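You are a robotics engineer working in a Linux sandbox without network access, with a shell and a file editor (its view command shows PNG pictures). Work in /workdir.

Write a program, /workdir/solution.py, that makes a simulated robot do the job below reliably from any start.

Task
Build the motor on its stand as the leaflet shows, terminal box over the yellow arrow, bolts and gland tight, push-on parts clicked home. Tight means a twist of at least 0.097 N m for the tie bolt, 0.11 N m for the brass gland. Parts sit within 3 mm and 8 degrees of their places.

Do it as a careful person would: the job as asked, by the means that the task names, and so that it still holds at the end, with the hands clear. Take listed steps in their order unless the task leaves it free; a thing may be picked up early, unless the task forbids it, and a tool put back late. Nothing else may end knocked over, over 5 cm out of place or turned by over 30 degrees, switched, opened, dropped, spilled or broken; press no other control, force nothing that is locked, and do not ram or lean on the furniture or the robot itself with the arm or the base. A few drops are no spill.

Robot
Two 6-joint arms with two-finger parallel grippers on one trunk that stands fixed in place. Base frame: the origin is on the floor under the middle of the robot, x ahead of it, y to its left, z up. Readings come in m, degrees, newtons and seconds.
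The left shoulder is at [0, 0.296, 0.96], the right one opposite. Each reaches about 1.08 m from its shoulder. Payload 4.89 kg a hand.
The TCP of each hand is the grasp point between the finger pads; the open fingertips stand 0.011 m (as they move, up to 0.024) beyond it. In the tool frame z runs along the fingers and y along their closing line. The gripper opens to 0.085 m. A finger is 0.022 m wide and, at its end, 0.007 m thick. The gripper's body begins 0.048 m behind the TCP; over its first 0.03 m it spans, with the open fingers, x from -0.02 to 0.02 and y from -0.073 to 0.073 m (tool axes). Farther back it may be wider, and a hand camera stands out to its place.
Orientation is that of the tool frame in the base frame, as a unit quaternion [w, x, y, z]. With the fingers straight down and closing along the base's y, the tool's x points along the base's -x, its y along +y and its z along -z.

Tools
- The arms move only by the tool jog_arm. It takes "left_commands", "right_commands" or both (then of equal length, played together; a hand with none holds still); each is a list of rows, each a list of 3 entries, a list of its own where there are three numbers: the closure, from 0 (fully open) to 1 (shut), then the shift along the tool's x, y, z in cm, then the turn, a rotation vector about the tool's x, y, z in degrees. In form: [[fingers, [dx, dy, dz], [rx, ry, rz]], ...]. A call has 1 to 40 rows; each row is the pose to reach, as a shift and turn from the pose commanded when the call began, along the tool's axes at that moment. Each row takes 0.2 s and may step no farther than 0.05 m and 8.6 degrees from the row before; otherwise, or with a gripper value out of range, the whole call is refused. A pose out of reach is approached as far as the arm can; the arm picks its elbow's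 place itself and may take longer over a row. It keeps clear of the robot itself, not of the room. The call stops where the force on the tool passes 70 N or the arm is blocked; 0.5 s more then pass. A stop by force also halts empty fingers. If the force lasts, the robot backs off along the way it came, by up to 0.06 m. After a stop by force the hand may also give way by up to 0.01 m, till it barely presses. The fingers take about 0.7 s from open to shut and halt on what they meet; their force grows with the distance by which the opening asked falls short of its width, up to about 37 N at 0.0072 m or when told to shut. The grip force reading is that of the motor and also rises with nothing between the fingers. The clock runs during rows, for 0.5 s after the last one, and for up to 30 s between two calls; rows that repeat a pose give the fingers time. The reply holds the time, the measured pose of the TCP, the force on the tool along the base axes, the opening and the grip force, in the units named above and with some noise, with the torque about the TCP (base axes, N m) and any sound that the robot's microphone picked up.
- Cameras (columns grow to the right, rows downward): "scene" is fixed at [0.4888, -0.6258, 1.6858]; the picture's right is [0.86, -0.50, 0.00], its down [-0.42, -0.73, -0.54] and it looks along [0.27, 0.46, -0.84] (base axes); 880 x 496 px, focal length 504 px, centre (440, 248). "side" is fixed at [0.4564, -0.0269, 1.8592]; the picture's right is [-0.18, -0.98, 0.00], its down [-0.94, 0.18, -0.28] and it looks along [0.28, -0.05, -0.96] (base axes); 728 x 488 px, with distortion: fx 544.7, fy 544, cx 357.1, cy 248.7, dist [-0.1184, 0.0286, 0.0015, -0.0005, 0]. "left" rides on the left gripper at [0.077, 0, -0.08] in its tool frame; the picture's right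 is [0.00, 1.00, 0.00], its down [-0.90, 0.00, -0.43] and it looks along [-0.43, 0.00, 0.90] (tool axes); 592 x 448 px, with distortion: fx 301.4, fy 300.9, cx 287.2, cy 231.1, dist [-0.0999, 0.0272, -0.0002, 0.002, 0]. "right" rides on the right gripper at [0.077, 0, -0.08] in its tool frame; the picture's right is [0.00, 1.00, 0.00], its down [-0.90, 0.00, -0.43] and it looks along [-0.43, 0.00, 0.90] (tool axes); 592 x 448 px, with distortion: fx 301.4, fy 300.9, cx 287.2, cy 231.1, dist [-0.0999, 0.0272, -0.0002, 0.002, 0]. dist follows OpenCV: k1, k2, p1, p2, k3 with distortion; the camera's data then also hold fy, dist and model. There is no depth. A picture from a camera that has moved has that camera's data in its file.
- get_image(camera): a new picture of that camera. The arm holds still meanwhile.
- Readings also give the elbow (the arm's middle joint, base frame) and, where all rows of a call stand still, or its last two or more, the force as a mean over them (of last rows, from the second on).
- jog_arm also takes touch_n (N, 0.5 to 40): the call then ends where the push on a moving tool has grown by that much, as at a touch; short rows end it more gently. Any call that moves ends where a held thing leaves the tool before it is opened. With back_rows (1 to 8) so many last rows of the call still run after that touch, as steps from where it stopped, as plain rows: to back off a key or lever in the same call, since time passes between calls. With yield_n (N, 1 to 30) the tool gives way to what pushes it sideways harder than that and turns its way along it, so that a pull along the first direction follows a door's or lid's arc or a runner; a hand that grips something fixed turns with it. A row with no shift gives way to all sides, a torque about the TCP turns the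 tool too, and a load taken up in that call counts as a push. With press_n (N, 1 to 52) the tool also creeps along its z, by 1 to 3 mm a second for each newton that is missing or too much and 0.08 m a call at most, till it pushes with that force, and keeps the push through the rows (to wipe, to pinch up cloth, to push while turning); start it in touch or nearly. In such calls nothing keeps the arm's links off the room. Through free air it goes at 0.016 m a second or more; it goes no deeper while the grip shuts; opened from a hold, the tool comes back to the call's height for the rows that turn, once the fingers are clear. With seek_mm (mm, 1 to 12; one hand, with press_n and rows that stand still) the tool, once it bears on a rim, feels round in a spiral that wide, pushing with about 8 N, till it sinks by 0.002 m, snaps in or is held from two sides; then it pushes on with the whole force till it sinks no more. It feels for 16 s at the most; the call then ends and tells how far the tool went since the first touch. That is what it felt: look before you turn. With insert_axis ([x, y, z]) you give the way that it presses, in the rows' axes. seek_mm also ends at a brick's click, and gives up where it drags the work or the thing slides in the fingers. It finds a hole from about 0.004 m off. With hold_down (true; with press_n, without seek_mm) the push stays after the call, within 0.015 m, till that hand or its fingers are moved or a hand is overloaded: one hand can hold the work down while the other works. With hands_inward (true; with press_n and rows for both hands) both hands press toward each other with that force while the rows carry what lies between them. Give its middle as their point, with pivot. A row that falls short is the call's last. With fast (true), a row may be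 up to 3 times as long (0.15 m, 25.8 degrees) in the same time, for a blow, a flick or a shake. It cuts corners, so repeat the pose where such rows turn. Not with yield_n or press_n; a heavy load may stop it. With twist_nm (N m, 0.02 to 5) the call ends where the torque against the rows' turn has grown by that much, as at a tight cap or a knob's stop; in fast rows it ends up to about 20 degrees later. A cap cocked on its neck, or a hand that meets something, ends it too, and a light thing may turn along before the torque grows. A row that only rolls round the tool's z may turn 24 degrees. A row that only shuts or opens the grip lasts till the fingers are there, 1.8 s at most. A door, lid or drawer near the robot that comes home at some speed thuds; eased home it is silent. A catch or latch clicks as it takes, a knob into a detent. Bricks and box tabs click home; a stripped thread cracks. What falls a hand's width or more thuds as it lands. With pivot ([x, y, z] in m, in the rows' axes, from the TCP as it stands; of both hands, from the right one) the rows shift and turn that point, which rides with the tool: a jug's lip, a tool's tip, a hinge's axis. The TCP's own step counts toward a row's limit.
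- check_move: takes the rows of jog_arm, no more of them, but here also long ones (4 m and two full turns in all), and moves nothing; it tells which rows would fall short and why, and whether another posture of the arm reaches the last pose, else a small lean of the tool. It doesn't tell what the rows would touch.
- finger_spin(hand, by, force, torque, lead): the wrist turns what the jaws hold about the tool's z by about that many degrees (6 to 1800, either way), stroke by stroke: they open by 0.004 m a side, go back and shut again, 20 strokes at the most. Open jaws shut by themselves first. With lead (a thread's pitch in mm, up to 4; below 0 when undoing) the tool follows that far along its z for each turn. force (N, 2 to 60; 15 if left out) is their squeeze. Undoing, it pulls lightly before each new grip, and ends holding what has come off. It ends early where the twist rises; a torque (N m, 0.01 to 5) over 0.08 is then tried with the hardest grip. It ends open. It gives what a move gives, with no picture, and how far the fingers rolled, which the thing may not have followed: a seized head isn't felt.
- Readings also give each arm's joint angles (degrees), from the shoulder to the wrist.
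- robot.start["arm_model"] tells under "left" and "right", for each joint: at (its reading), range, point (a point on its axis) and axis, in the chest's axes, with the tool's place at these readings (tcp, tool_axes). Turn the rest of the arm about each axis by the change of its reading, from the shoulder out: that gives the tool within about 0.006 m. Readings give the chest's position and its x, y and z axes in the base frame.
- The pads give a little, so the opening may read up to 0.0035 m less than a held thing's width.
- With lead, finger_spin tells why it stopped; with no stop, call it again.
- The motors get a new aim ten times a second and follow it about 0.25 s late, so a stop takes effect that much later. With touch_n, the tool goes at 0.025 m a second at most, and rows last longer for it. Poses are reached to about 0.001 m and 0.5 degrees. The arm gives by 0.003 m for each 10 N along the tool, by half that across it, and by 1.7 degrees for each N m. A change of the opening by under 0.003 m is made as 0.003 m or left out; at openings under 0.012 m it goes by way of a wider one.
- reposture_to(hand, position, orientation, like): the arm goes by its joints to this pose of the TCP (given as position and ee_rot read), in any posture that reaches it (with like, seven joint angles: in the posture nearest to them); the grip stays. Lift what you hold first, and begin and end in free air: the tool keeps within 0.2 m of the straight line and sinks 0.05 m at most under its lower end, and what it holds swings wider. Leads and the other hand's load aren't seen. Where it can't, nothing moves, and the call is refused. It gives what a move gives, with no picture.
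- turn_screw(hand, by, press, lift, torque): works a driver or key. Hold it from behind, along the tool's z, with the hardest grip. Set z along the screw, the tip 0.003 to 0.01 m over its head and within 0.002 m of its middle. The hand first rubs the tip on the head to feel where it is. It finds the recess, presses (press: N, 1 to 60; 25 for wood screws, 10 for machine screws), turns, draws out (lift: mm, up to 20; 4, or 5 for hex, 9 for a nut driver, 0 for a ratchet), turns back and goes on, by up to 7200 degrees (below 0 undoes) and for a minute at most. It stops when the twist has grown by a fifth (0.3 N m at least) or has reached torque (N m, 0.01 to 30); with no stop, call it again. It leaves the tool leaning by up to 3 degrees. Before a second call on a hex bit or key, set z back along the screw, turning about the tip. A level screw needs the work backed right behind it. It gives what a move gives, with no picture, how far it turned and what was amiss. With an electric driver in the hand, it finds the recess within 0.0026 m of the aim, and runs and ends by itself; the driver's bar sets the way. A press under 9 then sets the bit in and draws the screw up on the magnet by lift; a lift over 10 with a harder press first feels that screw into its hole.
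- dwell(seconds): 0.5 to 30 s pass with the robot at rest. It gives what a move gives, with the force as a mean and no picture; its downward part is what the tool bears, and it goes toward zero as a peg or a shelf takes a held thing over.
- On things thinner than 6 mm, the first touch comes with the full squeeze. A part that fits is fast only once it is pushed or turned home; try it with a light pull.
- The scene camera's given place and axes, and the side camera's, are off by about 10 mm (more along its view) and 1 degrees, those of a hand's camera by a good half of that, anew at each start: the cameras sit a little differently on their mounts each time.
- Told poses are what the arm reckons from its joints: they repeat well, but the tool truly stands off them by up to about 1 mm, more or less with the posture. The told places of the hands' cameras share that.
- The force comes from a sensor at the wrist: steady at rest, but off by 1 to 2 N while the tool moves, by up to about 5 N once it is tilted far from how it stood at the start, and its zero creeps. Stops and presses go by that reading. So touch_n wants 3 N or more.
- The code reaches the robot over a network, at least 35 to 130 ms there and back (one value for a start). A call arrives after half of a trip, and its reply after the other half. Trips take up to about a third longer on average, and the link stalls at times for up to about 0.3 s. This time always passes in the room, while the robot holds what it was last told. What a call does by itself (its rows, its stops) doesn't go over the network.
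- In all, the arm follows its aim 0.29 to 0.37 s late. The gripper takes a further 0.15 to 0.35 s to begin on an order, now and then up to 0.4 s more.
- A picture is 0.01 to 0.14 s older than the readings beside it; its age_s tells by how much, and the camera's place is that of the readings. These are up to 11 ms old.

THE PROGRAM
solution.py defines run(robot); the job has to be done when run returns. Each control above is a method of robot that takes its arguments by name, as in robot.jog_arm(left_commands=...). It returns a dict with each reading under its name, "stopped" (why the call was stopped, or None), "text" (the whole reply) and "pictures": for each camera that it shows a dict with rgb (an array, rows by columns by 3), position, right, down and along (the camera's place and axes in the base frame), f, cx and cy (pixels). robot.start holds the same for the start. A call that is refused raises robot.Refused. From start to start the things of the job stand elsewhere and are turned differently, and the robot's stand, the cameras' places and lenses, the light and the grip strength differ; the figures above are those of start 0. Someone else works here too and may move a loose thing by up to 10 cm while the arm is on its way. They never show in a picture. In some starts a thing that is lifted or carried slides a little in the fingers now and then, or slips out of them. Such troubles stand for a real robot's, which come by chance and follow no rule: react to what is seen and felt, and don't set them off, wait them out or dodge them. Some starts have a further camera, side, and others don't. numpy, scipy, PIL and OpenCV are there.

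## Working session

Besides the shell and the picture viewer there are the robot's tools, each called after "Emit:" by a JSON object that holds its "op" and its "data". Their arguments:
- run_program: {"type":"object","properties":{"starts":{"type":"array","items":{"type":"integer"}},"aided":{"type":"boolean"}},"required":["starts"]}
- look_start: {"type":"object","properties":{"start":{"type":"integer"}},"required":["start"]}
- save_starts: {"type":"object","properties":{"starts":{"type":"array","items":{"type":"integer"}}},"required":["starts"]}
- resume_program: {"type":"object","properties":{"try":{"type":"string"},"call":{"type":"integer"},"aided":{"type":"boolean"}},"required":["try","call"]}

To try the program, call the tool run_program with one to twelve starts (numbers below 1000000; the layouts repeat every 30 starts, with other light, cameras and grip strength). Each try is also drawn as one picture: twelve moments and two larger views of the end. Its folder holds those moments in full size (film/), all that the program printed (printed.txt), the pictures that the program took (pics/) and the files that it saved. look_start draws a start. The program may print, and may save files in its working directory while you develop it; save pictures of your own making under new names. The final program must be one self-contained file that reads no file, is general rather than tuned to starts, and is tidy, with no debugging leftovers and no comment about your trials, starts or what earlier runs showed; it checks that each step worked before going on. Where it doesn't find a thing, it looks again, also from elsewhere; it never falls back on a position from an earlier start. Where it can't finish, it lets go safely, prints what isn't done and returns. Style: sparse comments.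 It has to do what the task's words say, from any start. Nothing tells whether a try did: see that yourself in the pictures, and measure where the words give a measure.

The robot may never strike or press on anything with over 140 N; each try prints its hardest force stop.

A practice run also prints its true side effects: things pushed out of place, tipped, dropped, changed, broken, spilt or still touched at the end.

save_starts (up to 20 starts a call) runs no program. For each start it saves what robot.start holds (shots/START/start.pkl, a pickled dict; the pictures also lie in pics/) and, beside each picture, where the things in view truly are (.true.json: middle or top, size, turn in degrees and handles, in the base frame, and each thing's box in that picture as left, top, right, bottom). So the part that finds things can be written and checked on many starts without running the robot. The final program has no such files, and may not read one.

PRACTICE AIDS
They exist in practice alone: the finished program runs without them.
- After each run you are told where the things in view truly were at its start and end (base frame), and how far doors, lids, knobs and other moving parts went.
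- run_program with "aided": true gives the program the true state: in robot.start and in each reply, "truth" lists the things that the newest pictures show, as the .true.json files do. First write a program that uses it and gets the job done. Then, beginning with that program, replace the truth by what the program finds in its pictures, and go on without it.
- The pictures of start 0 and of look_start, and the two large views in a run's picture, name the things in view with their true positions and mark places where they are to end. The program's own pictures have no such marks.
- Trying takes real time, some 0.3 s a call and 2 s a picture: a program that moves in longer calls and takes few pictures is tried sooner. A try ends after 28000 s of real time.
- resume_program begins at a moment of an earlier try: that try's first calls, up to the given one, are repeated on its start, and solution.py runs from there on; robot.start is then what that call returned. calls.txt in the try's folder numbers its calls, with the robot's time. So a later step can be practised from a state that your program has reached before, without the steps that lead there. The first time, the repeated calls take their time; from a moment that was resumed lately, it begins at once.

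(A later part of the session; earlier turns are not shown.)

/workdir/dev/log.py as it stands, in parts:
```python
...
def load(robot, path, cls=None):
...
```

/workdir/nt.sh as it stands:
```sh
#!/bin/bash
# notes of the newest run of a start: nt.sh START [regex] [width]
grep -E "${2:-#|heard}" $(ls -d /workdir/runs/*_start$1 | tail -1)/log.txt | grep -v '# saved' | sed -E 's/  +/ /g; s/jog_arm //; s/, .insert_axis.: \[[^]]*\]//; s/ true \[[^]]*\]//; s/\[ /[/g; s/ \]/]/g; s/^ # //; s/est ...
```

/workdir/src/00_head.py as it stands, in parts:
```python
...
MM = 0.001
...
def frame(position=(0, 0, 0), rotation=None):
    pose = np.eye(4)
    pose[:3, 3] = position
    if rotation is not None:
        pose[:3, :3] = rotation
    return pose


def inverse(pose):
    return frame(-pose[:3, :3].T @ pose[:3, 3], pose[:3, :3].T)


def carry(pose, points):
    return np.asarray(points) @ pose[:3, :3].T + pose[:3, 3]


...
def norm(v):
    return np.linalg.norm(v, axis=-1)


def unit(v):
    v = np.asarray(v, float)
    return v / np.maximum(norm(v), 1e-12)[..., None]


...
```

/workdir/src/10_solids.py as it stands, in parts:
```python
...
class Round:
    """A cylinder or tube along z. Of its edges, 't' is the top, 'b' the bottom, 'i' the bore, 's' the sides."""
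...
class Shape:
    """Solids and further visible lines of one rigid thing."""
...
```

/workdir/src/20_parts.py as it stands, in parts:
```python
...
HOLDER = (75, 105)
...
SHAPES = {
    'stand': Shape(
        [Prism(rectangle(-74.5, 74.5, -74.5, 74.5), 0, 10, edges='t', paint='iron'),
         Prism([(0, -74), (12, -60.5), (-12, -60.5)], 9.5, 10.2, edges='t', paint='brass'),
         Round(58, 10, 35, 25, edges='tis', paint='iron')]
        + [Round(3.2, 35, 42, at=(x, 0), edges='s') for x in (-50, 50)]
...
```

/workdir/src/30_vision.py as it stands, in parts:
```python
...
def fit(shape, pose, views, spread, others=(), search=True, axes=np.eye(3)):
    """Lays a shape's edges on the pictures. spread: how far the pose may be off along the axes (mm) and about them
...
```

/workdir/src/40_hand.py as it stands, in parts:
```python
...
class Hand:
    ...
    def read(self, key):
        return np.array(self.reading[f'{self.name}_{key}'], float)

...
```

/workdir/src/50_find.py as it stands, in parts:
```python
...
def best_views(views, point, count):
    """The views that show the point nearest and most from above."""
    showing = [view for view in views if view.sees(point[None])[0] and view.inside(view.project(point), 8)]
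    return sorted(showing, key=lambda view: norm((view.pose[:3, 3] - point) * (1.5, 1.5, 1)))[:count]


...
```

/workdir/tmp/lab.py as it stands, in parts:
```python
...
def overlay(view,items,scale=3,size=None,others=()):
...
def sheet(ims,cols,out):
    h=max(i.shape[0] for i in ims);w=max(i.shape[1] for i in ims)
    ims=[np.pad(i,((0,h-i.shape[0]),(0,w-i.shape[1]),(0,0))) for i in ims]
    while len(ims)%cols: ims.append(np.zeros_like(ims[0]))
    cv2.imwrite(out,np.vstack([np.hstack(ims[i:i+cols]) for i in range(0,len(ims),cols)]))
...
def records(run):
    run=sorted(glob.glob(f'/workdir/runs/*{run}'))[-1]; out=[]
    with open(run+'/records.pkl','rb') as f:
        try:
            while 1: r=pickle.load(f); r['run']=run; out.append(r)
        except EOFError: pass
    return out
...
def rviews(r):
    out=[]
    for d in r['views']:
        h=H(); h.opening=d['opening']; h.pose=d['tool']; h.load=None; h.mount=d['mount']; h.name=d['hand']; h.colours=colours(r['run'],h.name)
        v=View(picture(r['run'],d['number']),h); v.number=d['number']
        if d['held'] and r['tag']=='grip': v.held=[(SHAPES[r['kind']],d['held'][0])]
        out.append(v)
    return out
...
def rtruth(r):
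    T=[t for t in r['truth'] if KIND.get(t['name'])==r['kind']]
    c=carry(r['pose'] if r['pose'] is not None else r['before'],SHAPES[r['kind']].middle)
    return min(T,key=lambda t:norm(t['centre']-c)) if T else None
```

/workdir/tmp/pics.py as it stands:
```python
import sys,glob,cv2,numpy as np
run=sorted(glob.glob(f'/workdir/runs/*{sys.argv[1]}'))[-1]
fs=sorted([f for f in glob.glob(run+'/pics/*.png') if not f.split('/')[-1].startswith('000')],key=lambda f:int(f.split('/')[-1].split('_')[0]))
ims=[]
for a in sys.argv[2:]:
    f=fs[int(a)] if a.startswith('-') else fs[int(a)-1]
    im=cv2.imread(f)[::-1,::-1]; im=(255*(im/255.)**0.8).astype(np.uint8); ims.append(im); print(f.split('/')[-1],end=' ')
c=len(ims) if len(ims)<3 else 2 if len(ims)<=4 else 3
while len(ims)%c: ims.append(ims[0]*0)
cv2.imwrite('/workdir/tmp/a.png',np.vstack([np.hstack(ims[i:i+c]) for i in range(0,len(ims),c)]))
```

```bash
cd /workdir; cat runs/026_start2/printed.txt; grep -n -B62 -A40 'TROUBLE the rotor' runs/026_start2/log.txt | sed -E 's/  +/ /g; s/jog_arm //; s/, .insert_axis.: \[[^]]*\]//; s/ true \[[^]]*\]//' | grep -E '#|\{' | cut -c1-200
```

```text
Trouble: the rotor does not go in.
Trouble: the first bolt is not tight.
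Trouble: the fingers did not close on the hexagon.
Trouble: the first bolt is not tight.
Trouble: the first bolt is not tight.
Trouble: the first bolt is not tight.
Trouble: the first bolt is not tight.
Trouble: the first bolt is not tight.
Trouble: the first bolt is not tight.
Stopped, as the first bolt is not tight. Not done: first bolt, second bolt, third bolt, fourth bolt, capacitor, block, gland, lid, seal, fan, collar, cowl.
97- # held 0.97 0.91 0.29 0.17 0.15 0.42 0.40 0.31 0.24 0.15
98- # grip rotor 0.97 turned 0.89 [-1.6 -0.4 -0.3] pics 22 est-true [ 1.5 0.3 -0.9] tilt 1.2/4 yaw 14.2/-176.0 [ 79. 257.]
99- # guide tray 0.73 786.42 [ 0.2 -0.2 0. ] pics 21,22 no truth
101-64 210s r 30 {'touch_n': 6} p [ 893.5 -107.2 941.7] F [ 1.9 0.8 -4.4] o 11.3 g 36 row 8 (right hand): touch 
102- # felt 45.65
103-65 215s r 24 {'press_n': 7} p [ 893.2 -107.5 941.7] F [1.1 0. 0.6] o 11.3 g 36 
104- # pressed 45.66
106- # held 0.97 0.90 0.38 0.03 0.19 0.38 0.48 0.29 0.24 0.15
107- # grip rotor 0.97 turned 0.07 [-0.1 -0.1 -0. ] pics 23 est-true [ 0.9 -0.5 0.1] tilt 0.2/3 yaw 14.2/-176.0 [ 55. 232.]
108-67 233s r 5 {'press_n': 14, 'seek_mm': 3} p [ 890.7 -108. 941.4] F [ 1.1 -0.5 0.6] o 11.3 g 37 the right tool went since the first touch: [-0.0025, -0.0009, -0.0003]
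109- # sought 45.32
110-68 238s r 24 {'press_n': 7} p [ 890.4 -107.8 941.4] F [ 1.4 -0.7 2.2] o 11.3 g 37 
111- # pressed 45.32
113- # held 0.97 0.90 0.32 0.03 0.17 0.53 0.34 0.24 0.30 0.15
114- # grip rotor 0.97 turned 1.17 [2.6 0.9 0.5] pics 24 est-true [ 1.1 0.6 -0.8] tilt 1.4/2 yaw 14.3/-176.0 [ 55. 232.]
115-70 256s r 5 {'press_n': 14, 'seek_mm': 4} p [ 889.6 -107.7 940.9] F [0.6 0.3 3.5] o 11.3 g 37 the right tool went since the first touch: [-0.0007, 0.0003, -0.0004]
116- # sought 45.25
117-71 262s r 24 {'press_n': 7} p [ 889.4 -107.8 940.9] F [ 1.1 -0.2 0.3] o 11.3 g 37 
118- # pressed 45.28
120- # held 0.95 0.90 0.28 0.05 0.06 0.34 0.47 0.29 0.26 0.16
121- # grip rotor 0.95 turned 0.17 [ 0.6 -0. 0.3] pics 25 est-true [ 1.4 0.6 -0.9] tilt 1.6/1 yaw 14.3/-177.0 [ 55. 232.]
122-73 279s r 5 {'press_n': 14, 'seek_mm': 5} p [ 887.4 -112.8 940.7] F [1. 1.1 1.1] o 11.3 g 36 the right tool went since the first touch: [-0.002, -0.005, -0.0004]
123- # sought 45.44
129- # held 0.93 0.95 0.30 0.23 0.23 0.41 0.36 0.29 0.22 0.10
130- # grip rotor 0.95 turned 1.23 [1.9 0.4 1.7] pics 27 est-true [0.3 0. 0.5] tilt 1.0/2 yaw 13.8/-177.0 [ 79. 256.]
131- # guide tray 0.74 799.73 [ 0.3 -0.2 0. ] pics 26,27 no truth
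134-81 293s r 30 {'touch_n': 6} p [ 895.7 -107.4 940.7] F [ 1.2 -0.1 -3.5] o 11.3 g 37 row 7 (right hand): touch 
135- # felt 46.96
136-82 298s r 24 {'press_n': 7} p [ 895.8 -107.2 940.6] F [1.2 0.5 0.7] o 11.3 g 37 
137- # pressed 46.86
139- # held 0.99 0.92 0.32 -0.01 0.13 0.43 0.42 0.20 0.23 0.15
140- # grip rotor 0.99 turned 0.13 [-0. 0.1 -0.3] pics 28 est-true [0.6 0.1 1.1] tilt 0.1/3 yaw 14.3/-176.0 [ 55. 232.]
141-84 316s r 5 {'press_n': 14, 'seek_mm': 3} p [ 893. -108.1 940.2] F [ 0.8 -0.4 0.6] o 11.3 g 37 the right tool went since the first touch: [-0.0026, -0.0006, -0.0003]
142- # sought 46.15
143-85 322s r 24 {'press_n': 7} p [ 893. -107.9 940.2] F [0.6 0. 0.3] o 11.3 g 37 
144- # pressed 46.15
146- # held 0.99 0.95 0.39 0.00 0.10 0.42 0.34 0.25 0.26 0.17
147- # grip rotor 0.99 turned 0.86 [2. 0.5 0.5] pics 29 est-true [-0.4 0.4 1.2] tilt 0.7/2 yaw 14.2/-177.0 [ 55. 232.]
148-87 339s r 5 {'press_n': 14, 'seek_mm': 4} p [ 892.2 -109.1 939.8] F [0.4 0.7 2.5] o 11.3 g 37 the right tool went since the first touch: [-0.0009, -0.0013, -0.0004]
149- # sought 46.27
150-88 345s r 24 {'press_n': 7} p [ 892.4 -109.1 939.7] F [0. 0.9 0.9] o 11.3 g 37 
151- # pressed 46.18
153- # held 1.01 0.94 0.40 -0.07 0.00 0.42 0.41 0.26 0.24 0.11
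154- # grip rotor 1.01 turned 0.63 [1.2 0.8 0.4] pics 30 est-true [ 0.7 -0.2 1. ] tilt 1.6/2 yaw 14.3/-177.0 [ 55. 232.]
155-90 362s r 5 {'press_n': 14, 'seek_mm': 5} p [ 890.1 -114.6 939.5] F [0.7 3.1 1.8] o 11.3 g 37 the right tool went since the first touch: [-0.0024, -0.0054, -0.0003]
156- # sought 46.4
158: # TROUBLE the rotor does not go in
161-94 372s r 10 {'touch_n': 6} p [ 854.8 -495.1 888.3] F [ 0.6 -0.4 -5.8] o 11.3 g 36 
162-95 375s r 25 {'touch_n': 3} p [ 854.5 -494.8 883.4] F [ 0.3 -0.5 -4.9] o 11.3 g 37 row 12 (right hand): touch 
166- # plan flange left 0.43 lean 0 width 42 8.0 8.0 direct [869.4 49.2 760. ]
173- # confirm flange 1.24 pics 31,32 est-true [ 0.4 -1. -0. ] tilt 0.0/0 yaw 68.8/-21.0 [ 0. 20.]
174- # tidied flange est-true [ 0.4 -1. 0. ] tilt 0.0/0 yaw 68.8/-21.0 [ 0. 20.]
175- # plan flange left 0.43 lean 0 width 42 8.0 8.0 direct [869.4 49.2 760. ]
178-107 410s l 13 {'touch_n': 7} p [815. 275.5 758.8] F [-0.2 0.3 0.3] o 57.1 g 0 
183- # held 1.04 1.00 0.26 0.37 0.40 0.83 0.68 0.45 0.13 0.08
184- # grip flange 1.04 turned 0.58 [ 0.7 -0.3 -0.8] pics 33 est-true [ 1. -0.6 -0.7] tilt 0.2/0 yaw 68.2/-21.0 [25. 45.]
189- # held 1.06 0.99 0.21 0.39 0.38 0.86 0.86 0.40 0.24 0.23
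190- # grip flange 1.06 turned 0.21 [-0. -0. 0.] pics 35 est-true [ 0.6 -0.3 -0.8] tilt 0.2/0 yaw 90.2/1.0 [67. 88.]
191- # guide stand 0.81 1033.53 [ 1. -0.3 0. ] pics 34,35 no truth
193-117 427s l 11 {'touch_n': 6} p [870. 49.1 793.7] F [-0.7 0. -0.2] o 42.0 g 36 
194- # felt -0.92
```

```bash
cd /workdir; ./nt.sh 2 '#' 200 | grep -v wrench | head -24; python tmp/pics.py 026_start2 21 22 23 27;  python - <<'E'
import json,glob
for n in range(30):
    f=glob.glob(f'/workdir/shots/{n}/**/*scene*.true.json',recursive=True)
    if not f: continue
    for ff in glob.glob(f'/workdir/shots/{n}/**/*.true.json',recursive=True):
        d=json.load(open(ff)); d=d if isinstance(d,list) else d.get('things',d)
        r=[t for t in d if 'rotor' in t['name']]
        if r: print(n,r[0]['centre'],r[0].get('tilt'),r[0].get('foot_top_z')); break
E
```

```text
search tray 1.2 pics 10,11,12 no truth
search stand 1.09 pics 10,11,12 no truth
search flange 1.15 pics 10,11,12 e [0.4 -1.2 -0.] tilt 0.0/0 yaw 68.8/-21.0 [0. 20.]
search cowl 1.2 pics 10,11,12 no truth
search stator 1.09 pics 10,11,12 e [-0.5 -0.8 -0.] tilt 0.0/0 yaw 80.2/80.0 [0. 80.]
search shield 1.13 pics 10,11,12 e [-0. -1.1 -0.3] tilt 0.0/0 yaw -14.1/-104.0 [0. 26.]
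search fan 1.23 pics 10,11,12 no truth
search block 1.16 pics 10,11,12 e [-0.3 -0.3 0.6] tilt 0.5/0 yaw 88.0/-92.0 [10. 44.]
search lid 1.25 pics 10,11,12 e [0.4 0.6 -0.2] tilt 0.4/0 yaw -27.9/152.0 [0. 22.]
search gland 0.91 pics 10,11,12 e [-0.2 -0.5 -0.3] tilt 96.8/90 yaw 178.9/179.0 [10. 30.]
search capacitor 1.25 pics 10,11,12 e [0.1 -0.6 0.1] tilt 0.1/0 yaw 0.0/-129.0 [0. 56.]
search rotor 0.95 pics 10,11,12 e [-0.5 -0.8 -0.6] tilt 0.4/0 yaw -0.0/-155.0 [0. 175.]
plan rotor right 15.03 lean 30 width 10 8.0 8.0 direct [896. -106.4 735.]
confirm rotor 0.94 pics 13,14 e [0.3 -0.3 0.3] tilt 2.8/0 yaw -0.0/-155.0 [0. 175.]
tidied rotor e [1.1 -0. -0.5] tilt 0.0/0 yaw -0.0/-155.0 [0. 175.]
plan rotor right 15.03 lean 30 width 10 8.0 8.0 direct [896. -106.4 735.]
held 0.81 0.83 0.26 0.24 0.25 0.54 0.48 0.10 0.14 -0.02
grip rotor 0.83 turned 3.44 [4.8 2.4 0.2] pics 15 e [1.2 -0. 0.3] tilt 3.4/0 yaw 30.0/-155.0 [35. 210.]
held 0.91 0.86 0.42 0.29 0.29 0.54 0.37 0.29 0.28 0.15
grip rotor 0.91 turned 0.24 [0.6 0. 0.] pics 17 e [1.4 0.4 -0.] tilt 0.3/3 yaw 14.4/-171.0 [79. 257.]
guide tray 0.73 730.97 [0.4 -0. 0.] pics 16,17 no truth
felt 45.97
pressed 45.97
held 0.95 0.88 0.37 0.09 0.11 0.40 0.47 0.29 0.27 0.18
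077_right.png 079_right.png 084_right.png 099_right.png 0 [0.706, -0.012, 0.813] 0 [0.725, 0.9]
1 [0.954, -0.21, 0.813] 0 [0.725, 0.9]
2 [0.778, 0.056, 0.813] 0 [0.725, 0.9]
3 [0.622, 0.06, 0.813] 0 [0.725, 0.9]
4 [0.698, -0.009, 0.813] 0 [0.725, 0.9]
5 [0.971, 0.108, 0.747] 90 [0.722, 0.772]
6 [0.754, 0.005, 0.747] 90 [0.724, 0.769]
7 [0.968, -0.038, 0.813] 0 [0.725, 0.9]
8 [0.952, 0.095, 0.813] 0 [0.725, 0.9]
9 [0.911, 0.135, 0.813] 0 [0.725, 0.9]
10 [0.749, -0.081, 0.757] 92 [0.732, 0.782]
11 [0.918, -0.282, 0.813] 0 [0.725, 0.9]
12 [0.912, 0.143, 0.813] 0 [0.725, 0.9]
13 [0.702, -0.278, 0.757] 90 [0.735, 0.779]
14 [0.769, -0.031, 0.757] 90 [0.735, 0.779]
15 [0.823, -0.236, 0.757] 90 [0.726, 0.788]
16 [0.701, 0.123, 0.813] 0 [0.725, 0.9]
17 [0.657, 0.133, 0.813] 0 [0.725, 0.9]
18 [0.834, -0.269, 0.813] 0 [0.725, 0.9]
19 [0.69, 0.168, 0.813] 0 [0.725, 0.9]
20 [0.944, -0.059, 0.813] 0 [0.725, 0.9]
21 [0.78, -0.122, 0.813] 0 [0.725, 0.9]
22 [0.683, 0.117, 0.747] 90 [0.724, 0.77]
23 [0.805, -0.383, 0.813] 0 [0.725, 0.9]
24 [0.831, -0.216, 0.757] 90 [0.735, 0.779]
25 [0.655, 0.063, 0.813] 0 [0.725, 0.9]
26 [0.972, -0.304, 0.813] 0 [0.725, 0.9]
27 [0.604, 0.029, 0.813] 0 [0.725, 0.9]
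28 [0.962, -0.371, 0.813] 0 [0.725, 0.9]
29 [0.747, -0.005, 0.754] 99 [0.715, 0.792]
```

View /workdir/tmp/a.png

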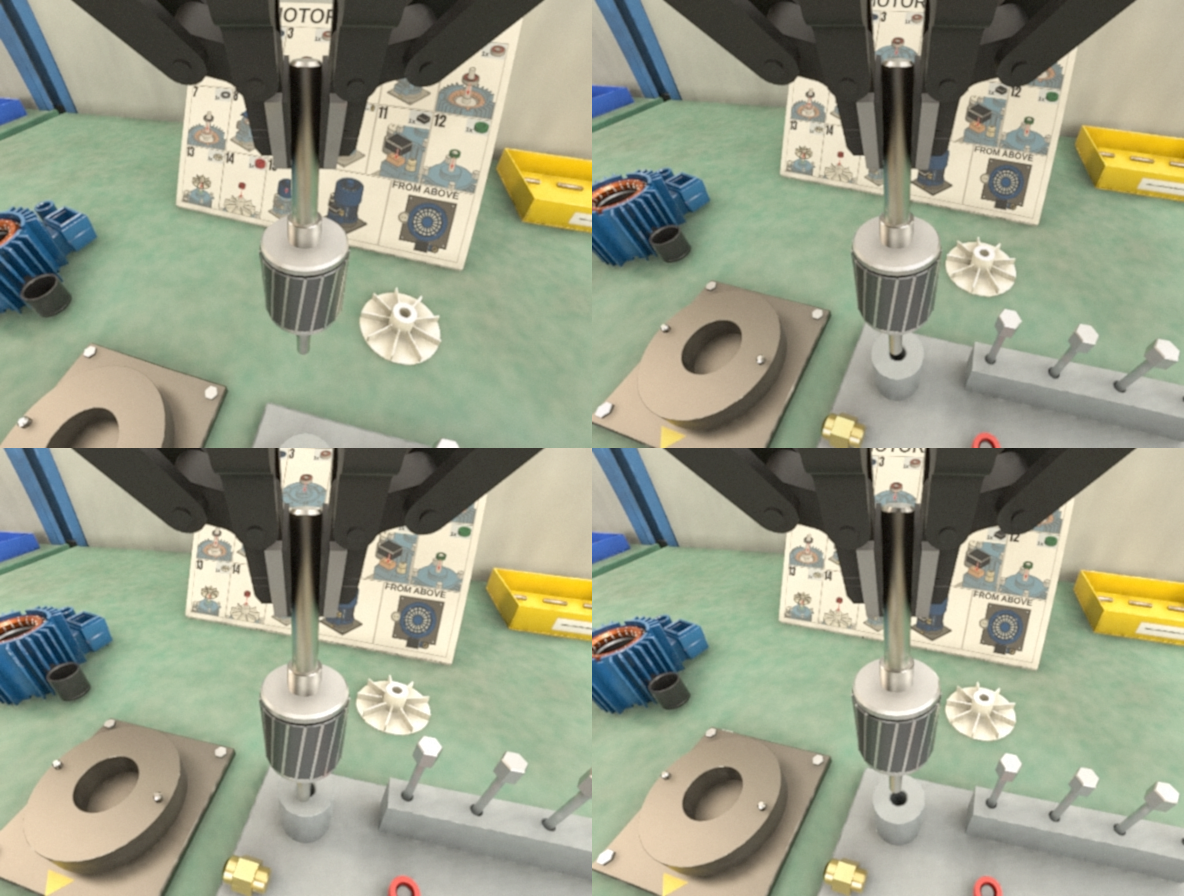

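```bash
cd /workdir; cat > tmp/c2.py <<'E'
exec(open('/workdir/tmp/lab.py').read())
ims=[]
hold=Shape([Round(20,10,55,6,HOLDER)])
for run in sorted(glob.glob('/workdir/runs/02[0-6]_start*')):
    if not os.path.exists(run+'/records.pkl') or not glob.glob(run+'/state*.pkl'): continue
    seen=0
    for r in records(run.split('/')[-1]):
        if (r['tag']=='guide' and r['kind']=='tray' or r['tag']=='search' and r['kind']=='tray') and seen<2:
            seen+=1
            views=rviews(r); p=r['pose']
            views=best_views(views,carry(p,np.r_[HOLDER,55]*MM),4)
            for v in views: v.held=[]
            pose,met,length=fit(hold,p,views,(6,6,3,0,0,0))
            print(run[-11:],r['tag'],f'{met:.2f} {length:.0f}',carry(inverse(p),carry(pose,np.r_[HOLDER,55]*MM))/MM,flush=True)
            if len(ims)<12 and (r['tag']=='guide' or len(ims)%2): ims.append(overlay(views[0],[(hold,p)],size=300))
sheet(ims,4,'/workdir/tmp/a.png')
E
OMP_NUM_THREADS=1 python tmp/c2.py
```

```text
024_start17 search 0.91 465 [ 75.5 104.2  54.3]
/024_start2 search 0.93 468 [ 75.3 103.2  55.1]
/024_start2 guide 0.72 170 [ 76.4 104.4  54.6]
026_start11 search 0.92 454 [ 75.5 104.2  55.1]
026_start19 search 0.89 462 [ 75.7 104.5  55.1]
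/026_start2 search 0.94 468 [ 75.3 103.3  55.3]
/026_start2 guide 0.71 169 [ 76.2 104.3  55.2]
/026_start6 search 0.85 426 [ 75.3 104.3  55.5]
/026_start6 guide 0.30 236 [ 75.5 104.1  54.2]
```

View /workdir/tmp/a.png

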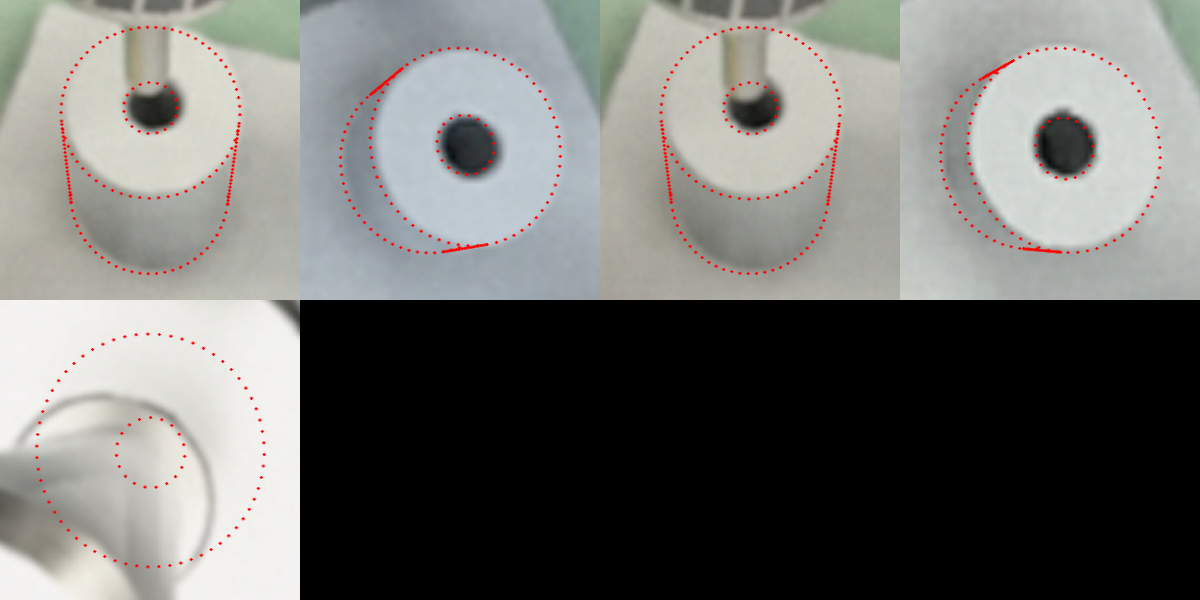

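```bash
cd /workdir; cat > tmp/c3.py <<'E'
exec(open('/workdir/tmp/lab.py').read())
ims=[]
for r in records('026_start2'):
    if r['tag']=='grip' and r['kind']=='rotor' and r['views'][0]['number'] in (15,17,22,23,27,60):
        v=rviews(r)[0]; v.held=[]; t=rtruth(r)
        g=inverse(v.tool)@r['pose']
        print(v.number,'axis in tool',g[:3,2]*57.3,'foot',g[:3,3]/MM,'world axis',r['pose'][:3,2]*57.3,'tool z',v.tool[:3,2]*57.3,'tool y',v.tool[:3,1]*57.3, {k:t[k] for k in t if k not in('name','box')})
        ims.append(overlay(v,[(SHAPES['rotor'],r['pose'])],size=600)[:,150:450])
sheet(ims,6,'/workdir/tmp/a.png')
E
OMP_NUM_THREADS=1 python tmp/c3.py
```

```text
15 axis in tool [-25.6  -0.2 -51.3] foot [ 70.1   0.3 145.8] world axis [-2.9 -1.7 57.2] tool z [ 24.8  14.2 -49.7] tool y [-28.6  49.7  -0.1] {'centre': [0.778, 0.056, 0.847], 'size': [0.044, 0.044, 0.175], 'yaw': -155.0, 'tilt': 0, 'foot_top_z': [0.76, 0.935]}
17 axis in tool [-25.4  -0.  -51.4] foot [ 69.5   0.2 146. ] world axis [ 0.1 -0.3 57.3] tool z [ 24.5   6.5 -51.4] tool y [-14.2  55.5   0.3] {'centre': [0.894, -0.106, 0.893], 'size': [0.044, 0.044, 0.175], 'yaw': -171.0, 'tilt': 3, 'foot_top_z': [0.804, 0.982]}
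22 axis in tool [-24.9   0.1 -51.6] foot [ 67.8  -0.1 146.1] world axis [ 1.1  0.1 57.3] tool z [ 23.1   6.1 -52.1] tool y [-14.   55.6   0.3] {'centre': [0.894, -0.107, 0.893], 'size': [0.044, 0.044, 0.175], 'yaw': -176.0, 'tilt': 4, 'foot_top_z': [0.804, 0.982]}
23 axis in tool [-25.    0.1 -51.6] foot [ 67.9  -0.2 146.1] world axis [-0.1 -0.1 57.3] tool z [ 24.3   6.4 -51.5] tool y [-14.1  55.5   0.2] {'centre': [0.895, -0.106, 0.868], 'size': [0.044, 0.044, 0.175], 'yaw': -176.0, 'tilt': 3, 'foot_top_z': [0.78, 0.957]}
27 axis in tool [-22.7   0.1 -52.6] foot [ 62.2  -0.2 146.1] world axis [-0.8 -0.5 57.3] tool z [ 22.8   5.9 -52.2] tool y [-13.6  55.7   0.4] {'centre': [0.895, -0.106, 0.893], 'size': [0.044, 0.044, 0.175], 'yaw': -177.0, 'tilt': 2, 'foot_top_z': [0.804, 0.981]}
60 axis in tool [-27.1   0.4 -50.5] foot [ 72.4  -0.8 143.5] world axis [ 0.7  0.4 57.3] tool z [ 22.6  13.6 -50.8] tool y [-28.9  49.5   0.4] {'centre': [0.869, 0.049, 0.914], 'size': [0.044, 0.044, 0.175], 'yaw': -130.0, 'tilt': 2, 'foot_top_z': [0.825, 1.002]}
```

View /workdir/tmp/a.png

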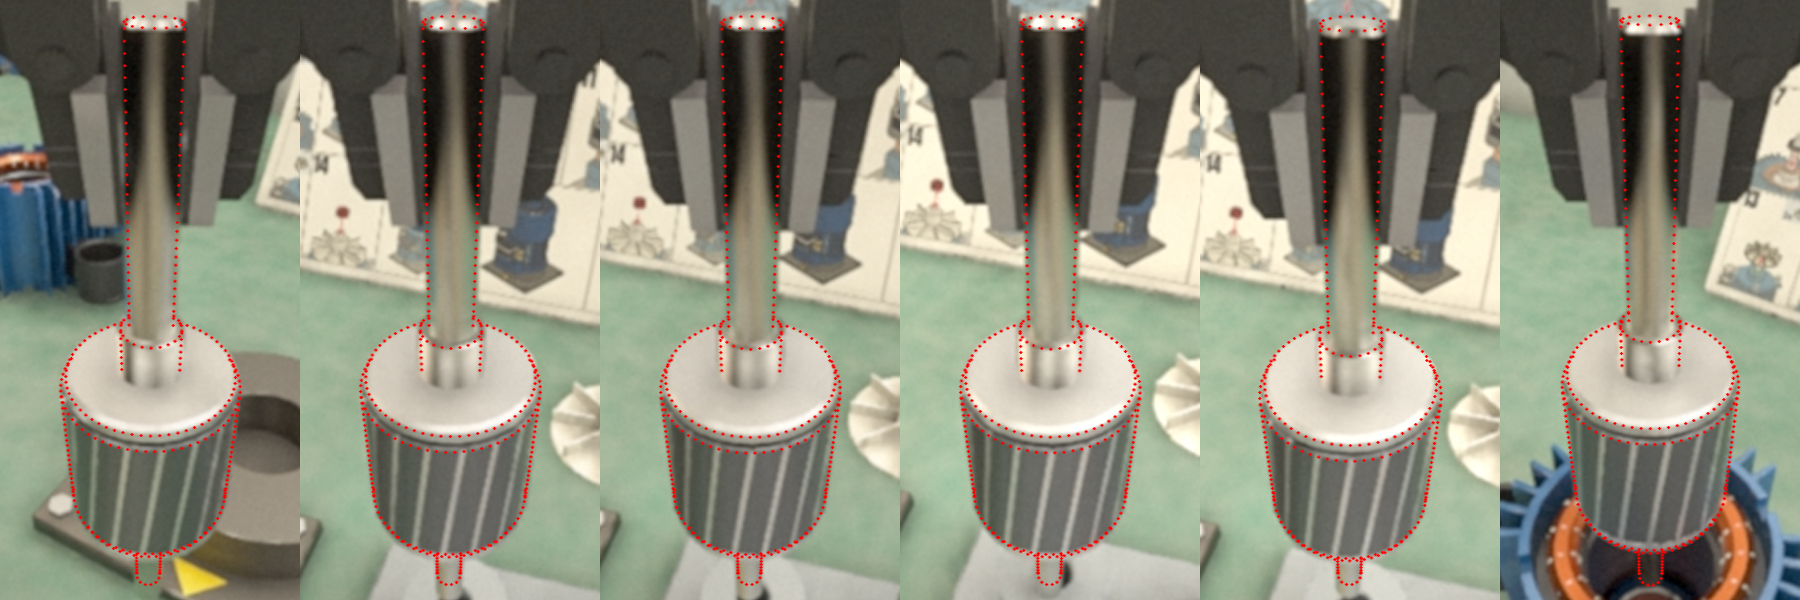

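```bash
cd /workdir; cat > tmp/c4.py <<'E'
exec(open('/workdir/tmp/lab.py').read())
stat=collections.defaultdict(list)
for run in sorted(glob.glob('/workdir/runs/0[12]*_start*')):
    if not os.path.exists(run+'/records.pkl'): continue
    for r in records(run.split('/')[-1]):
        if r['tag']=='grip' and r['pose'] is not None:
            t=rtruth(r)
            if t and t['tilt']<=1 and 'tool' in r['views'][0]:
                tool=r['views'][0]['tool']; across=unit(np.cross(tool[:3,1],Z))
                c=carry(r['pose'],np.array([-0.019,-0.022,0.04]) if r['kind']=='stator' else SHAPES[r['kind']].middle)
                e=(c-t['centre'])/MM
                if norm(e)<15: stat[r['kind']].append([r['pose'][:3,2]@across*57.3,r['pose'][:3,2]@tool[:3,1]*57.3,e@across,e@tool[:3,1],e[2],r['views'][0]['opening']/MM])
for k,v in stat.items():
    v=np.array(v); print(k,len(v),'tilt across, along; e across, along, z; opening: med',np.median(v,0),'sd',v.std(0))
print(np.array(stat['rotor']))
E
OMP_NUM_THREADS=1 python tmp/c4.py; ls runs | wc -l; du -sh runs; df -h /workdir | tail -1
```

```text
flange 12 tilt across, along; e across, along, z; opening: med [-0.2 -0.1  0.6 -0.1 -0.8 42. ] sd [0.2 0.3 0.3 0.7 0.4 0. ]
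bearing 24 tilt across, along; e across, along, z; opening: med [-0.4  0.2  0.6 -0.2 -0.7 31.9] sd [0.3 0.2 0.4 0.8 0.4 0.1]
stator 18 tilt across, along; e across, along, z; opening: med [-0.  -0.1 -0.3  0.1  0.3 33.9] sd [0.3 0.4 0.5 0.6 0.4 0.2]
rotor 12 tilt across, along; e across, along, z; opening: med [-1.9  0.   0.5 -0.1 -0.1 11.6] sd [1.1 0.3 0.8 0.5 0.9 8.6]
washer 9 tilt across, along; e across, along, z; opening: med [ 0.3  0.2  0.5 -0.1 -0.4 29.6] sd [0.5 0.5 0.9 0.6 0.6 0.2]
shield 15 tilt across, along; e across, along, z; opening: med [-0.6 -0.2  0.3  0.1 -0.2 42. ] sd [0.5 0.3 0.3 0.6 0.5 0. ]
bolt 24 tilt across, along; e across, along, z; opening: med [ 0.4 -0.   0.2  0.2 -0.1 13.2] sd [1.7 0.3 2.2 0.3 1.7 0.2]
capacitor 19 tilt across, along; e across, along, z; opening: med [-0.2  0.3  1.4 -0.2 -0.7 29.6] sd [0.5 0.2 0.4 0.4 0.7 0.1]
block 3 tilt across, along; e across, along, z; opening: med [ 1.5 -0.5  1.2 -0.2 -0.7 32. ] sd [0.7 0.7 0.6 0.5 0.2 0. ]
lid 10 tilt across, along; e across, along, z; opening: med [-0.9 -0.   1.2 -0.2 -1.5 43.9] sd [0.7 0.1 0.7 0.3 0.4 0. ]
gland 1 tilt across, along; e across, along, z; opening: med [-2.7  0.5 -0.6  0.1  1.2 22.8] sd [0. 0. 0. 0. 0. 0.]
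seal 2 tilt across, along; e across, along, z; opening: med [-0.5 -0.4  0.6  0.8 -0.7 21.6] sd [0.2 0.1 0.1 0.  0.3 0. ]
[[-1.7  0.5  0.3 -0.3 -0.1 11.7]
 [-0.2 -0.1 -0.  -0.8  0.7 11.7]
 [-3.2  0.1  1.3 -0.3 -0.7 11.6]
 [-2.5 -0.   0.5 -0.1  0.  11.3]
 [-2.5 -0.1  0.5 -0.2 -0.1 11.5]
 [-0.8  0.1 -0.5 -0.   0.7 11.6]
 [-1.   0.3 -0.4  0.2  0.6 11.6]
 [-3.4 -0.2  1.  -0.6  0.3 11.6]
 [-1.6  0.2  1.5  0.3 -0.9 11.3]
 [-2.1  0.2  1.4 -0.3 -0.3 11.6]
 [-0.  -0.9 -1.   0.3 -2.8 42.8]
 [-2.7 -0.   1.5  1.1 -0.3 11.2]]
56
1.5G	runs
/dev/vda        252G  3.1G   79G   4% /
```

```bash
cd /workdir; cat > tmp/c5.py <<'E'
exec(open('/workdir/tmp/lab.py').read())
recs=[];conf=[]
for run in sorted(glob.glob('/workdir/runs/0[12]*_start*')):
    if not os.path.exists(run+'/records.pkl') or not glob.glob(run+'/state*.pkl'): continue
    for r in records(run.split('/')[-1]):
        if r['kind']=='rotor' and r['pose'] is not None and 'tool' in r['views'][0] and rtruth(r) and rtruth(r)['tilt']<=1:
            try: vs=rviews(r)
            except Exception as e: continue
            if r['tag']=='grip' and r['views'][0]['opening']<0.02: recs.append((r,vs[0]))
            if r['tag']=='confirm': conf.append((r,vs))
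print(len(recs),len(conf))
def model(p):
    r0,r1,z1,z2,rc,z3,z4,z5,r2,r3,top,zs,re=p
    return Shape([Round(r0,0,zs,edges='bs'),Round(r1,zs,z1,edges='s'),Round(re,z1,z4,edges='tb'),Round(rc,z2,z3),Round(r2,z4,z5,edges='ts'),Round(r3,z5,top,edges='ts')])
names='r0 r1 z1 z2 rc z3 z4 z5 r2 r3 top zs re'.split()
p=np.array([4,5,47,51,22,93,96.5,110,7,5.8,175,20,20.5])
def upright(r):
    t=rtruth(r); return frame((*t['centre'][:2],t['foot_top_z'][0]))
items=[(upright(r),[v]) for r,v in recs]+[(upright(r),vs) for r,vs in conf]
for _,vs in items:
    for v in vs: v.held=[]
def score(p):
    s=model(p); return np.mean([fit(s,pose,vs,(1,1,0.7,0,0,0),search=False)[1] for pose,vs in items])
s=model(p); items=[(fit(s,pose,vs,(1.5,1.5,1,0,0,0))[0],vs) for pose,vs in items]
best=score(p); print(best)
for it in range(2):
  for i,n in enumerate(names):
    st=0.3 if n[0]=='r' else 0.7; res=[]
    for d in (-3,-2,-1,0,1,2,3):
        q=p.copy(); q[i]+=d*st; res.append(score(q))
    k=int(np.argmax(np.array(res)+np.array([0,0,0,.001,0,0,0]))); print(n,p[i],np.round(np.array(res)*1000)); p[i]+=(k-3)*st
print(dict(zip(names,p.round(2))))
for q in (np.array([4,5,47,51,22,93,96.5,110,7,5,175,20,20.5]),p):
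    s=model(q); out=[]
    for r,v in recs:
        across=unit(np.cross(v.tool[:3,1],Z)); axes=np.c_[across,v.tool[:3,1],np.cross(across,v.tool[:3,1])]
        pose=upright(r)
        for _ in range(2): pose,met,_=fit(s,pose,[v],(0.7,0.5,0.7,1,2,1),axes=axes)
        out.append(pose[:3,2]@across*57.3)
    print(np.array(out))
sheet([overlay(vs[-1],[(s,pose)],size=700)[:,200:500] for pose,vs in items[:3]+items[-3:]],6,'/workdir/tmp/a.png')
E
OMP_NUM_THREADS=1 timeout 560 python tmp/c5.py
```

```text
11 8
0.683659642505262
r0 4.0 [677. 679. 681. 684. 686. 687. 687.]
r1 5.0 [687. 687. 687. 687. 687. 687. 688.]
z1 47.0 [681. 686. 686. 687. 688. 690. 693.]
z2 51.0 [670. 680. 686. 693. 695. 699. 700.]
rc 22.0 [677. 702. 712. 700. 697. 672. 625.]
z3 93.0 [712. 718. 714. 712. 697. 691. 689.]
z4 96.5 [663. 680. 703. 718. 714. 707. 694.]
z5 110.0 [725. 721. 722. 718. 720. 717. 711.]
r2 7.0 [721. 719. 723. 725. 720. 721. 727.]
r3 5.8 [645. 687. 733. 727. 677. 647. 612.]
top 175.0 [736. 741. 740. 733. 721. 718. 715.]
zs 20.0 [741. 740. 741. 741. 740. 741. 741.]
re 20.5 [643. 669. 696. 741. 749. 732. 700.]
r0 4.9 [750. 752. 750. 749. 746. 740. 736.]
r1 5.0 [752. 752. 752. 752. 753. 753. 753.]
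z1 49.1 [734. 743. 749. 752. 750. 750. 755.]
z2 53.1 [742. 743. 749. 755. 749. 744. 733.]
rc 21.7 [699. 728. 738. 755. 746. 729. 697.]
z3 91.6 [735. 743. 751. 755. 748. 745. 735.]
z4 96.5 [714. 727. 751. 755. 733. 699. 685.]
z5 107.9 [741. 748. 748. 755. 765. 768. 764.]
r2 7.9 [749. 752. 762. 768. 767. 761. 741.]
r3 5.5 [632. 660. 720. 768. 754. 704. 664.]
top 173.6 [743. 755. 752. 768. 760. 754. 751.]
zs 20.0 [768. 768. 768. 768. 768. 767. 768.]
re 20.8 [670. 713. 755. 768. 752. 715. 682.]
{'r0': np.float64(4.3), 'r1': np.float64(5.0), 'z1': np.float64(51.2), 'z2': np.float64(53.1), 'rc': np.float64(21.7), 'z3': np.float64(91.6), 'z4': np.float64(96.5), 'z5': np.float64(109.3), 'r2': np.float64(7.9), 'r3': np.float64(5.5), 'top': np.float64(173.6), 'zs': np.float64(20.0), 're': np.float64(20.8)}
[-1.7  0.1 -3.6 -2.9 -2.9 -1.  -1.  -1.7 -1.8 -2.6 -2. ]
[-0.1  0.1 -0.6 -0.4 -0.1 -0.  -0.5 -0.6  1.  -0.5 -0.3]
```

View /workdir/tmp/a.png

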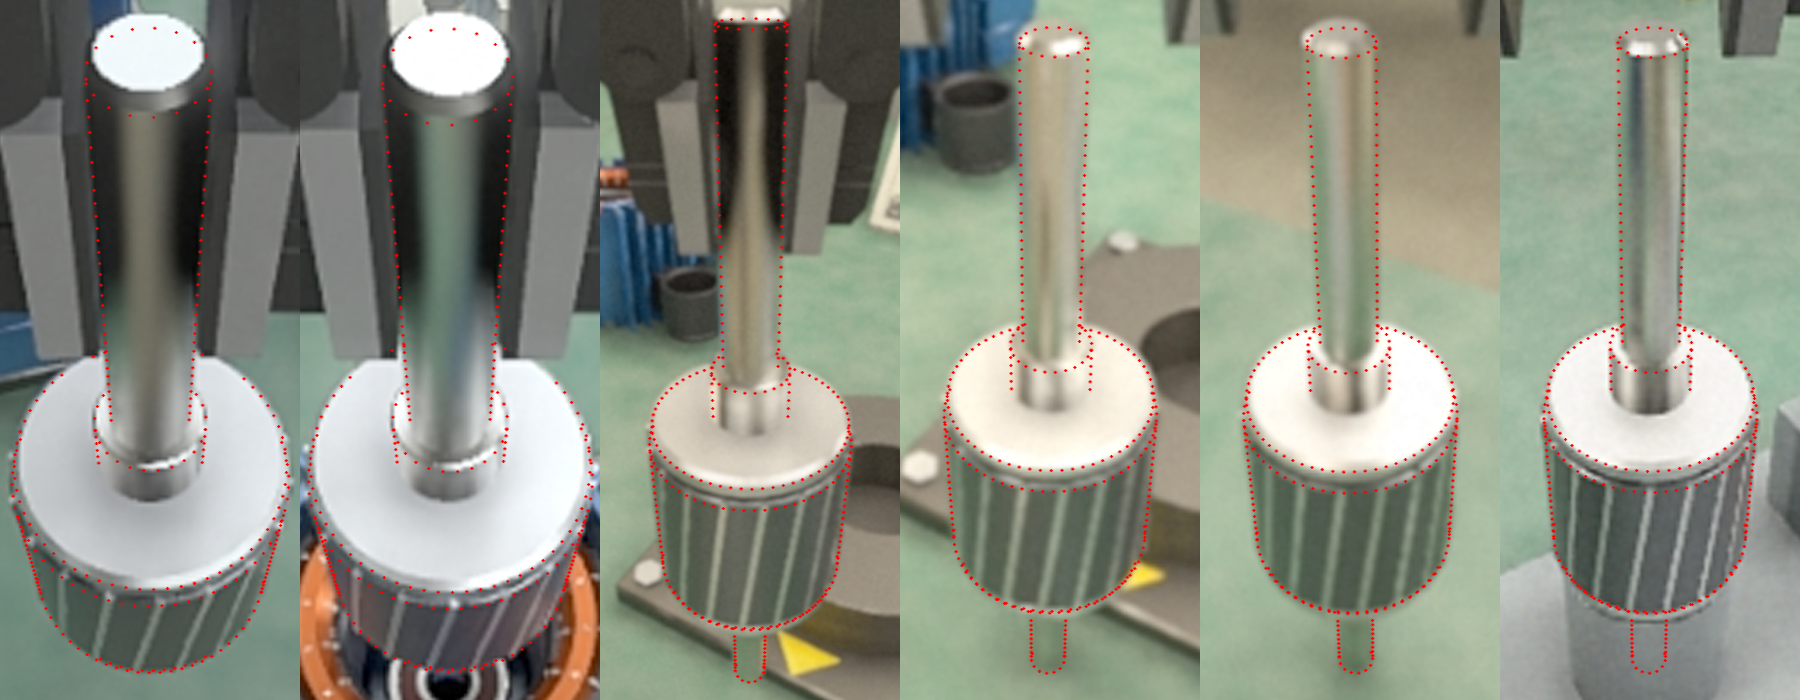

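```bash
cd /workdir; for d in runs/02[2-6]*; do echo $d $(stat -c %y $d/solution.py | cut -c12-19) $(stat -c %w $d/log.txt | cut -c12-19) $(stat -c %y $d/log.txt | cut -c12-19) $(grep -h '# cpu' $d/log.txt) $(tail -1 $d/calls.txt | cut -c1-40); done; free -m; ps aux --sort=-rss | head -5 | cut -c1-200
```

```text
runs/022_start10 17:43:50 40 196.0 s get_image
runs/022_start12 17:44:27 40 194.1 s get_image
runs/022_start13 17:43:43 40 193.8 s get_image
runs/022_start14 17:43:53 40 196.5 s get_image
runs/022_start15 17:44:47 40 192.6 s get_image
runs/022_start2 17:44:28 40 198.6 s get_image
runs/022_start4 17:44:14 40 197.8 s get_image
runs/022_start5 17:43:51 40 196.5 s get_image
runs/022_start7 17:44:27 40 192.9 s get_image
runs/023_start17 17:46:57 40 194.0 s get_image
runs/023_start18 17:47:03 40 193.4 s get_image
runs/023_start20 17:48:02 40 195.7 s get_image
runs/023_start21 17:47:02 40 197.8 s get_image
runs/023_start23 17:48:09 40 193.9 s get_image
runs/023_start26 17:46:58 40 194.0 s get_image
runs/023_start27 17:48:00 40 193.1 s get_image
runs/023_start28 17:48:09 40 195.1 s get_image
runs/023_start29 17:48:59 40 195.0 s get_image
runs/024_start17 18:47:29 18:47:30 19:36:15 # cpu 187 real 2925 1003 2968.5 s jog_arm
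runs/024_start2 18:47:30 18:47:30 19:11:29 # cpu 112 real 1438 562 1568.7 s jog_arm
runs/025_start17 19:41:31 19:53:44 19:57:38 411 1075.9 s get_image
runs/026_start11 20:04:23 20:04:24 20:49:09 # cpu 167 real 2685 892 2560.5 s jog_arm
runs/026_start19 20:04:24 20:04:25 20:34:40 # cpu 107 real 1815 976 1726.5 s jog_arm
runs/026_start2 20:04:24 20:04:25 20:41:03 # cpu 101 real 2199 1029 2123.1 s jog_arm
runs/026_start6 20:04:23 20:04:24 20:35:22 # cpu 178 real 1858 682 1991.4 s jog_arm
               total        used        free      shared  buff/cache   available
Mem:            3984         348        3342          13         521        3636
Swap:              0           0           0
USER       PID %CPU %MEM    VSZ   RSS TTY      STAT START   TIME COMMAND
root         1  0.3  0.3  65964 13552 ?        S<Ll 15:30   1:04 /process_api --firecracker-init --addr 0.0.0.0:2024 --max-ws-buffer-size 32768 --block-local-connections --log-vsock-port 5002 --contro
agent      445  0.0  0.1   6100  5120 ?        Ss   15:30   0:00 bash /dev/fd/3
agent     6471  0.0  0.1   7112  4236 ?        R    20:54   0:00 ps aux --sort=-rssstat: cannot statx 'runs/022_start10/log.txt': No such file or directory
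stat: cannot statx 'runs/022_start10/log.txt': No such file or directory
grep: runs/022_start10/log.txt: No such file or directory
stat: cannot statx 'runs/022_start12/log.txt': No such file or directory
stat: cannot statx 'runs/022_start12/log.txt': No such file or directory
grep: runs/022_start12/log.txt: No such file or directory
stat: cannot statx 'runs/022_start13/log.txt': No such file or directory
stat: cannot statx 'runs/022_start13/log.txt': No such file or directory
grep: runs/022_start13/log.txt: No such file or directory
stat: cannot statx 'runs/022_start14/log.txt': No such file or directory
stat: cannot statx 'runs/022_start14/log.txt': No such file or directory
grep: runs/022_start14/log.txt: No such file or directory
stat: cannot statx 'runs/022_start15/log.txt': No such file or directory
stat: cannot statx 'runs/022_start15/log.txt': No such file or directory
grep: runs/022_start15/log.txt: No such file or directory
stat: cannot statx 'runs/022_start2/log.txt': No such file or directory
stat: cannot statx 'runs/022_start2/log.txt': No such file or directory
grep: runs/022_start2/log.txt: No such file or directory
stat: cannot statx 'runs/022_start4/log.txt': No such file or directory
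stat: cannot statx 'runs/022_start4/log.txt': No such file or directory
grep: runs/022_start4/log.txt: No such file or directory
stat: cannot statx 'runs/022_start5/log.txt': No such file or directory
stat: cannot statx 'runs/022_start5/log.txt': No such file or directory
grep: runs/022_start5/log.txt: No such file or directory
stat: cannot statx 'runs/022_start7/log.txt': No such file or directory
stat: cannot statx 'runs/022_start7/log.txt': No such file or directory
grep: runs/022_start7/log.txt: No such file or directory
stat: cannot statx 'runs/023_start17/log.txt': No such file or directory
stat: cannot statx 'runs/023_start17/log.txt': No such file or directory
grep: runs/023_start17/log.txt: No such file or directory
stat: cannot statx 'runs/023_start18/log.txt': No such file or directory
stat: cannot statx 'runs/023_start18/log.txt': No such file or directory
grep: runs/023_start18/log.txt: No such file or directory
stat: cannot statx 'runs/023_start20/log.txt': No such file or directory
stat: cannot statx 'runs/023_start20/log.txt': No such file or directory
grep: runs/023_start20/log.txt: No such file or directory
stat: cannot statx 'runs/023_start21/log.txt': No such file or directory
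stat: cannot statx 'runs/023_start21/log.txt': No such file or directory
grep: runs/023_start21/log.txt: No such file or directory
stat: cannot statx 'runs/023_start23/log.txt': No such file or directory
stat: cannot statx 'runs/023_start23/log.txt': No such file or directory
grep: runs/023_start23/log.txt: No such file or directory
stat: cannot statx 'runs/023_start26/log.txt': No such file or directory
stat: cannot statx 'runs/023_start26/log.txt': No such file or directory
grep: runs/023_start26/log.txt: No such file or directory
stat: cannot statx 'runs/023_start27/log.txt': No such file or directory
stat: cannot statx 'runs/023_start27/log.txt': No such file or directory
grep: runs/023_start27/log.txt: No such file or directory
stat: cannot statx 'runs/023_start28/log.txt': No such file or directory
stat: cannot statx 'runs/023_start28/log.txt': No such file or directory
grep: runs/023_start28/log.txt: No such file or directory
stat: cannot statx 'runs/023_start29/log.txt': No such file or directory
stat: cannot statx 'runs/023_start29/log.txt': No such file or directory
grep: runs/023_start29/log.txt: No such file or directory
```

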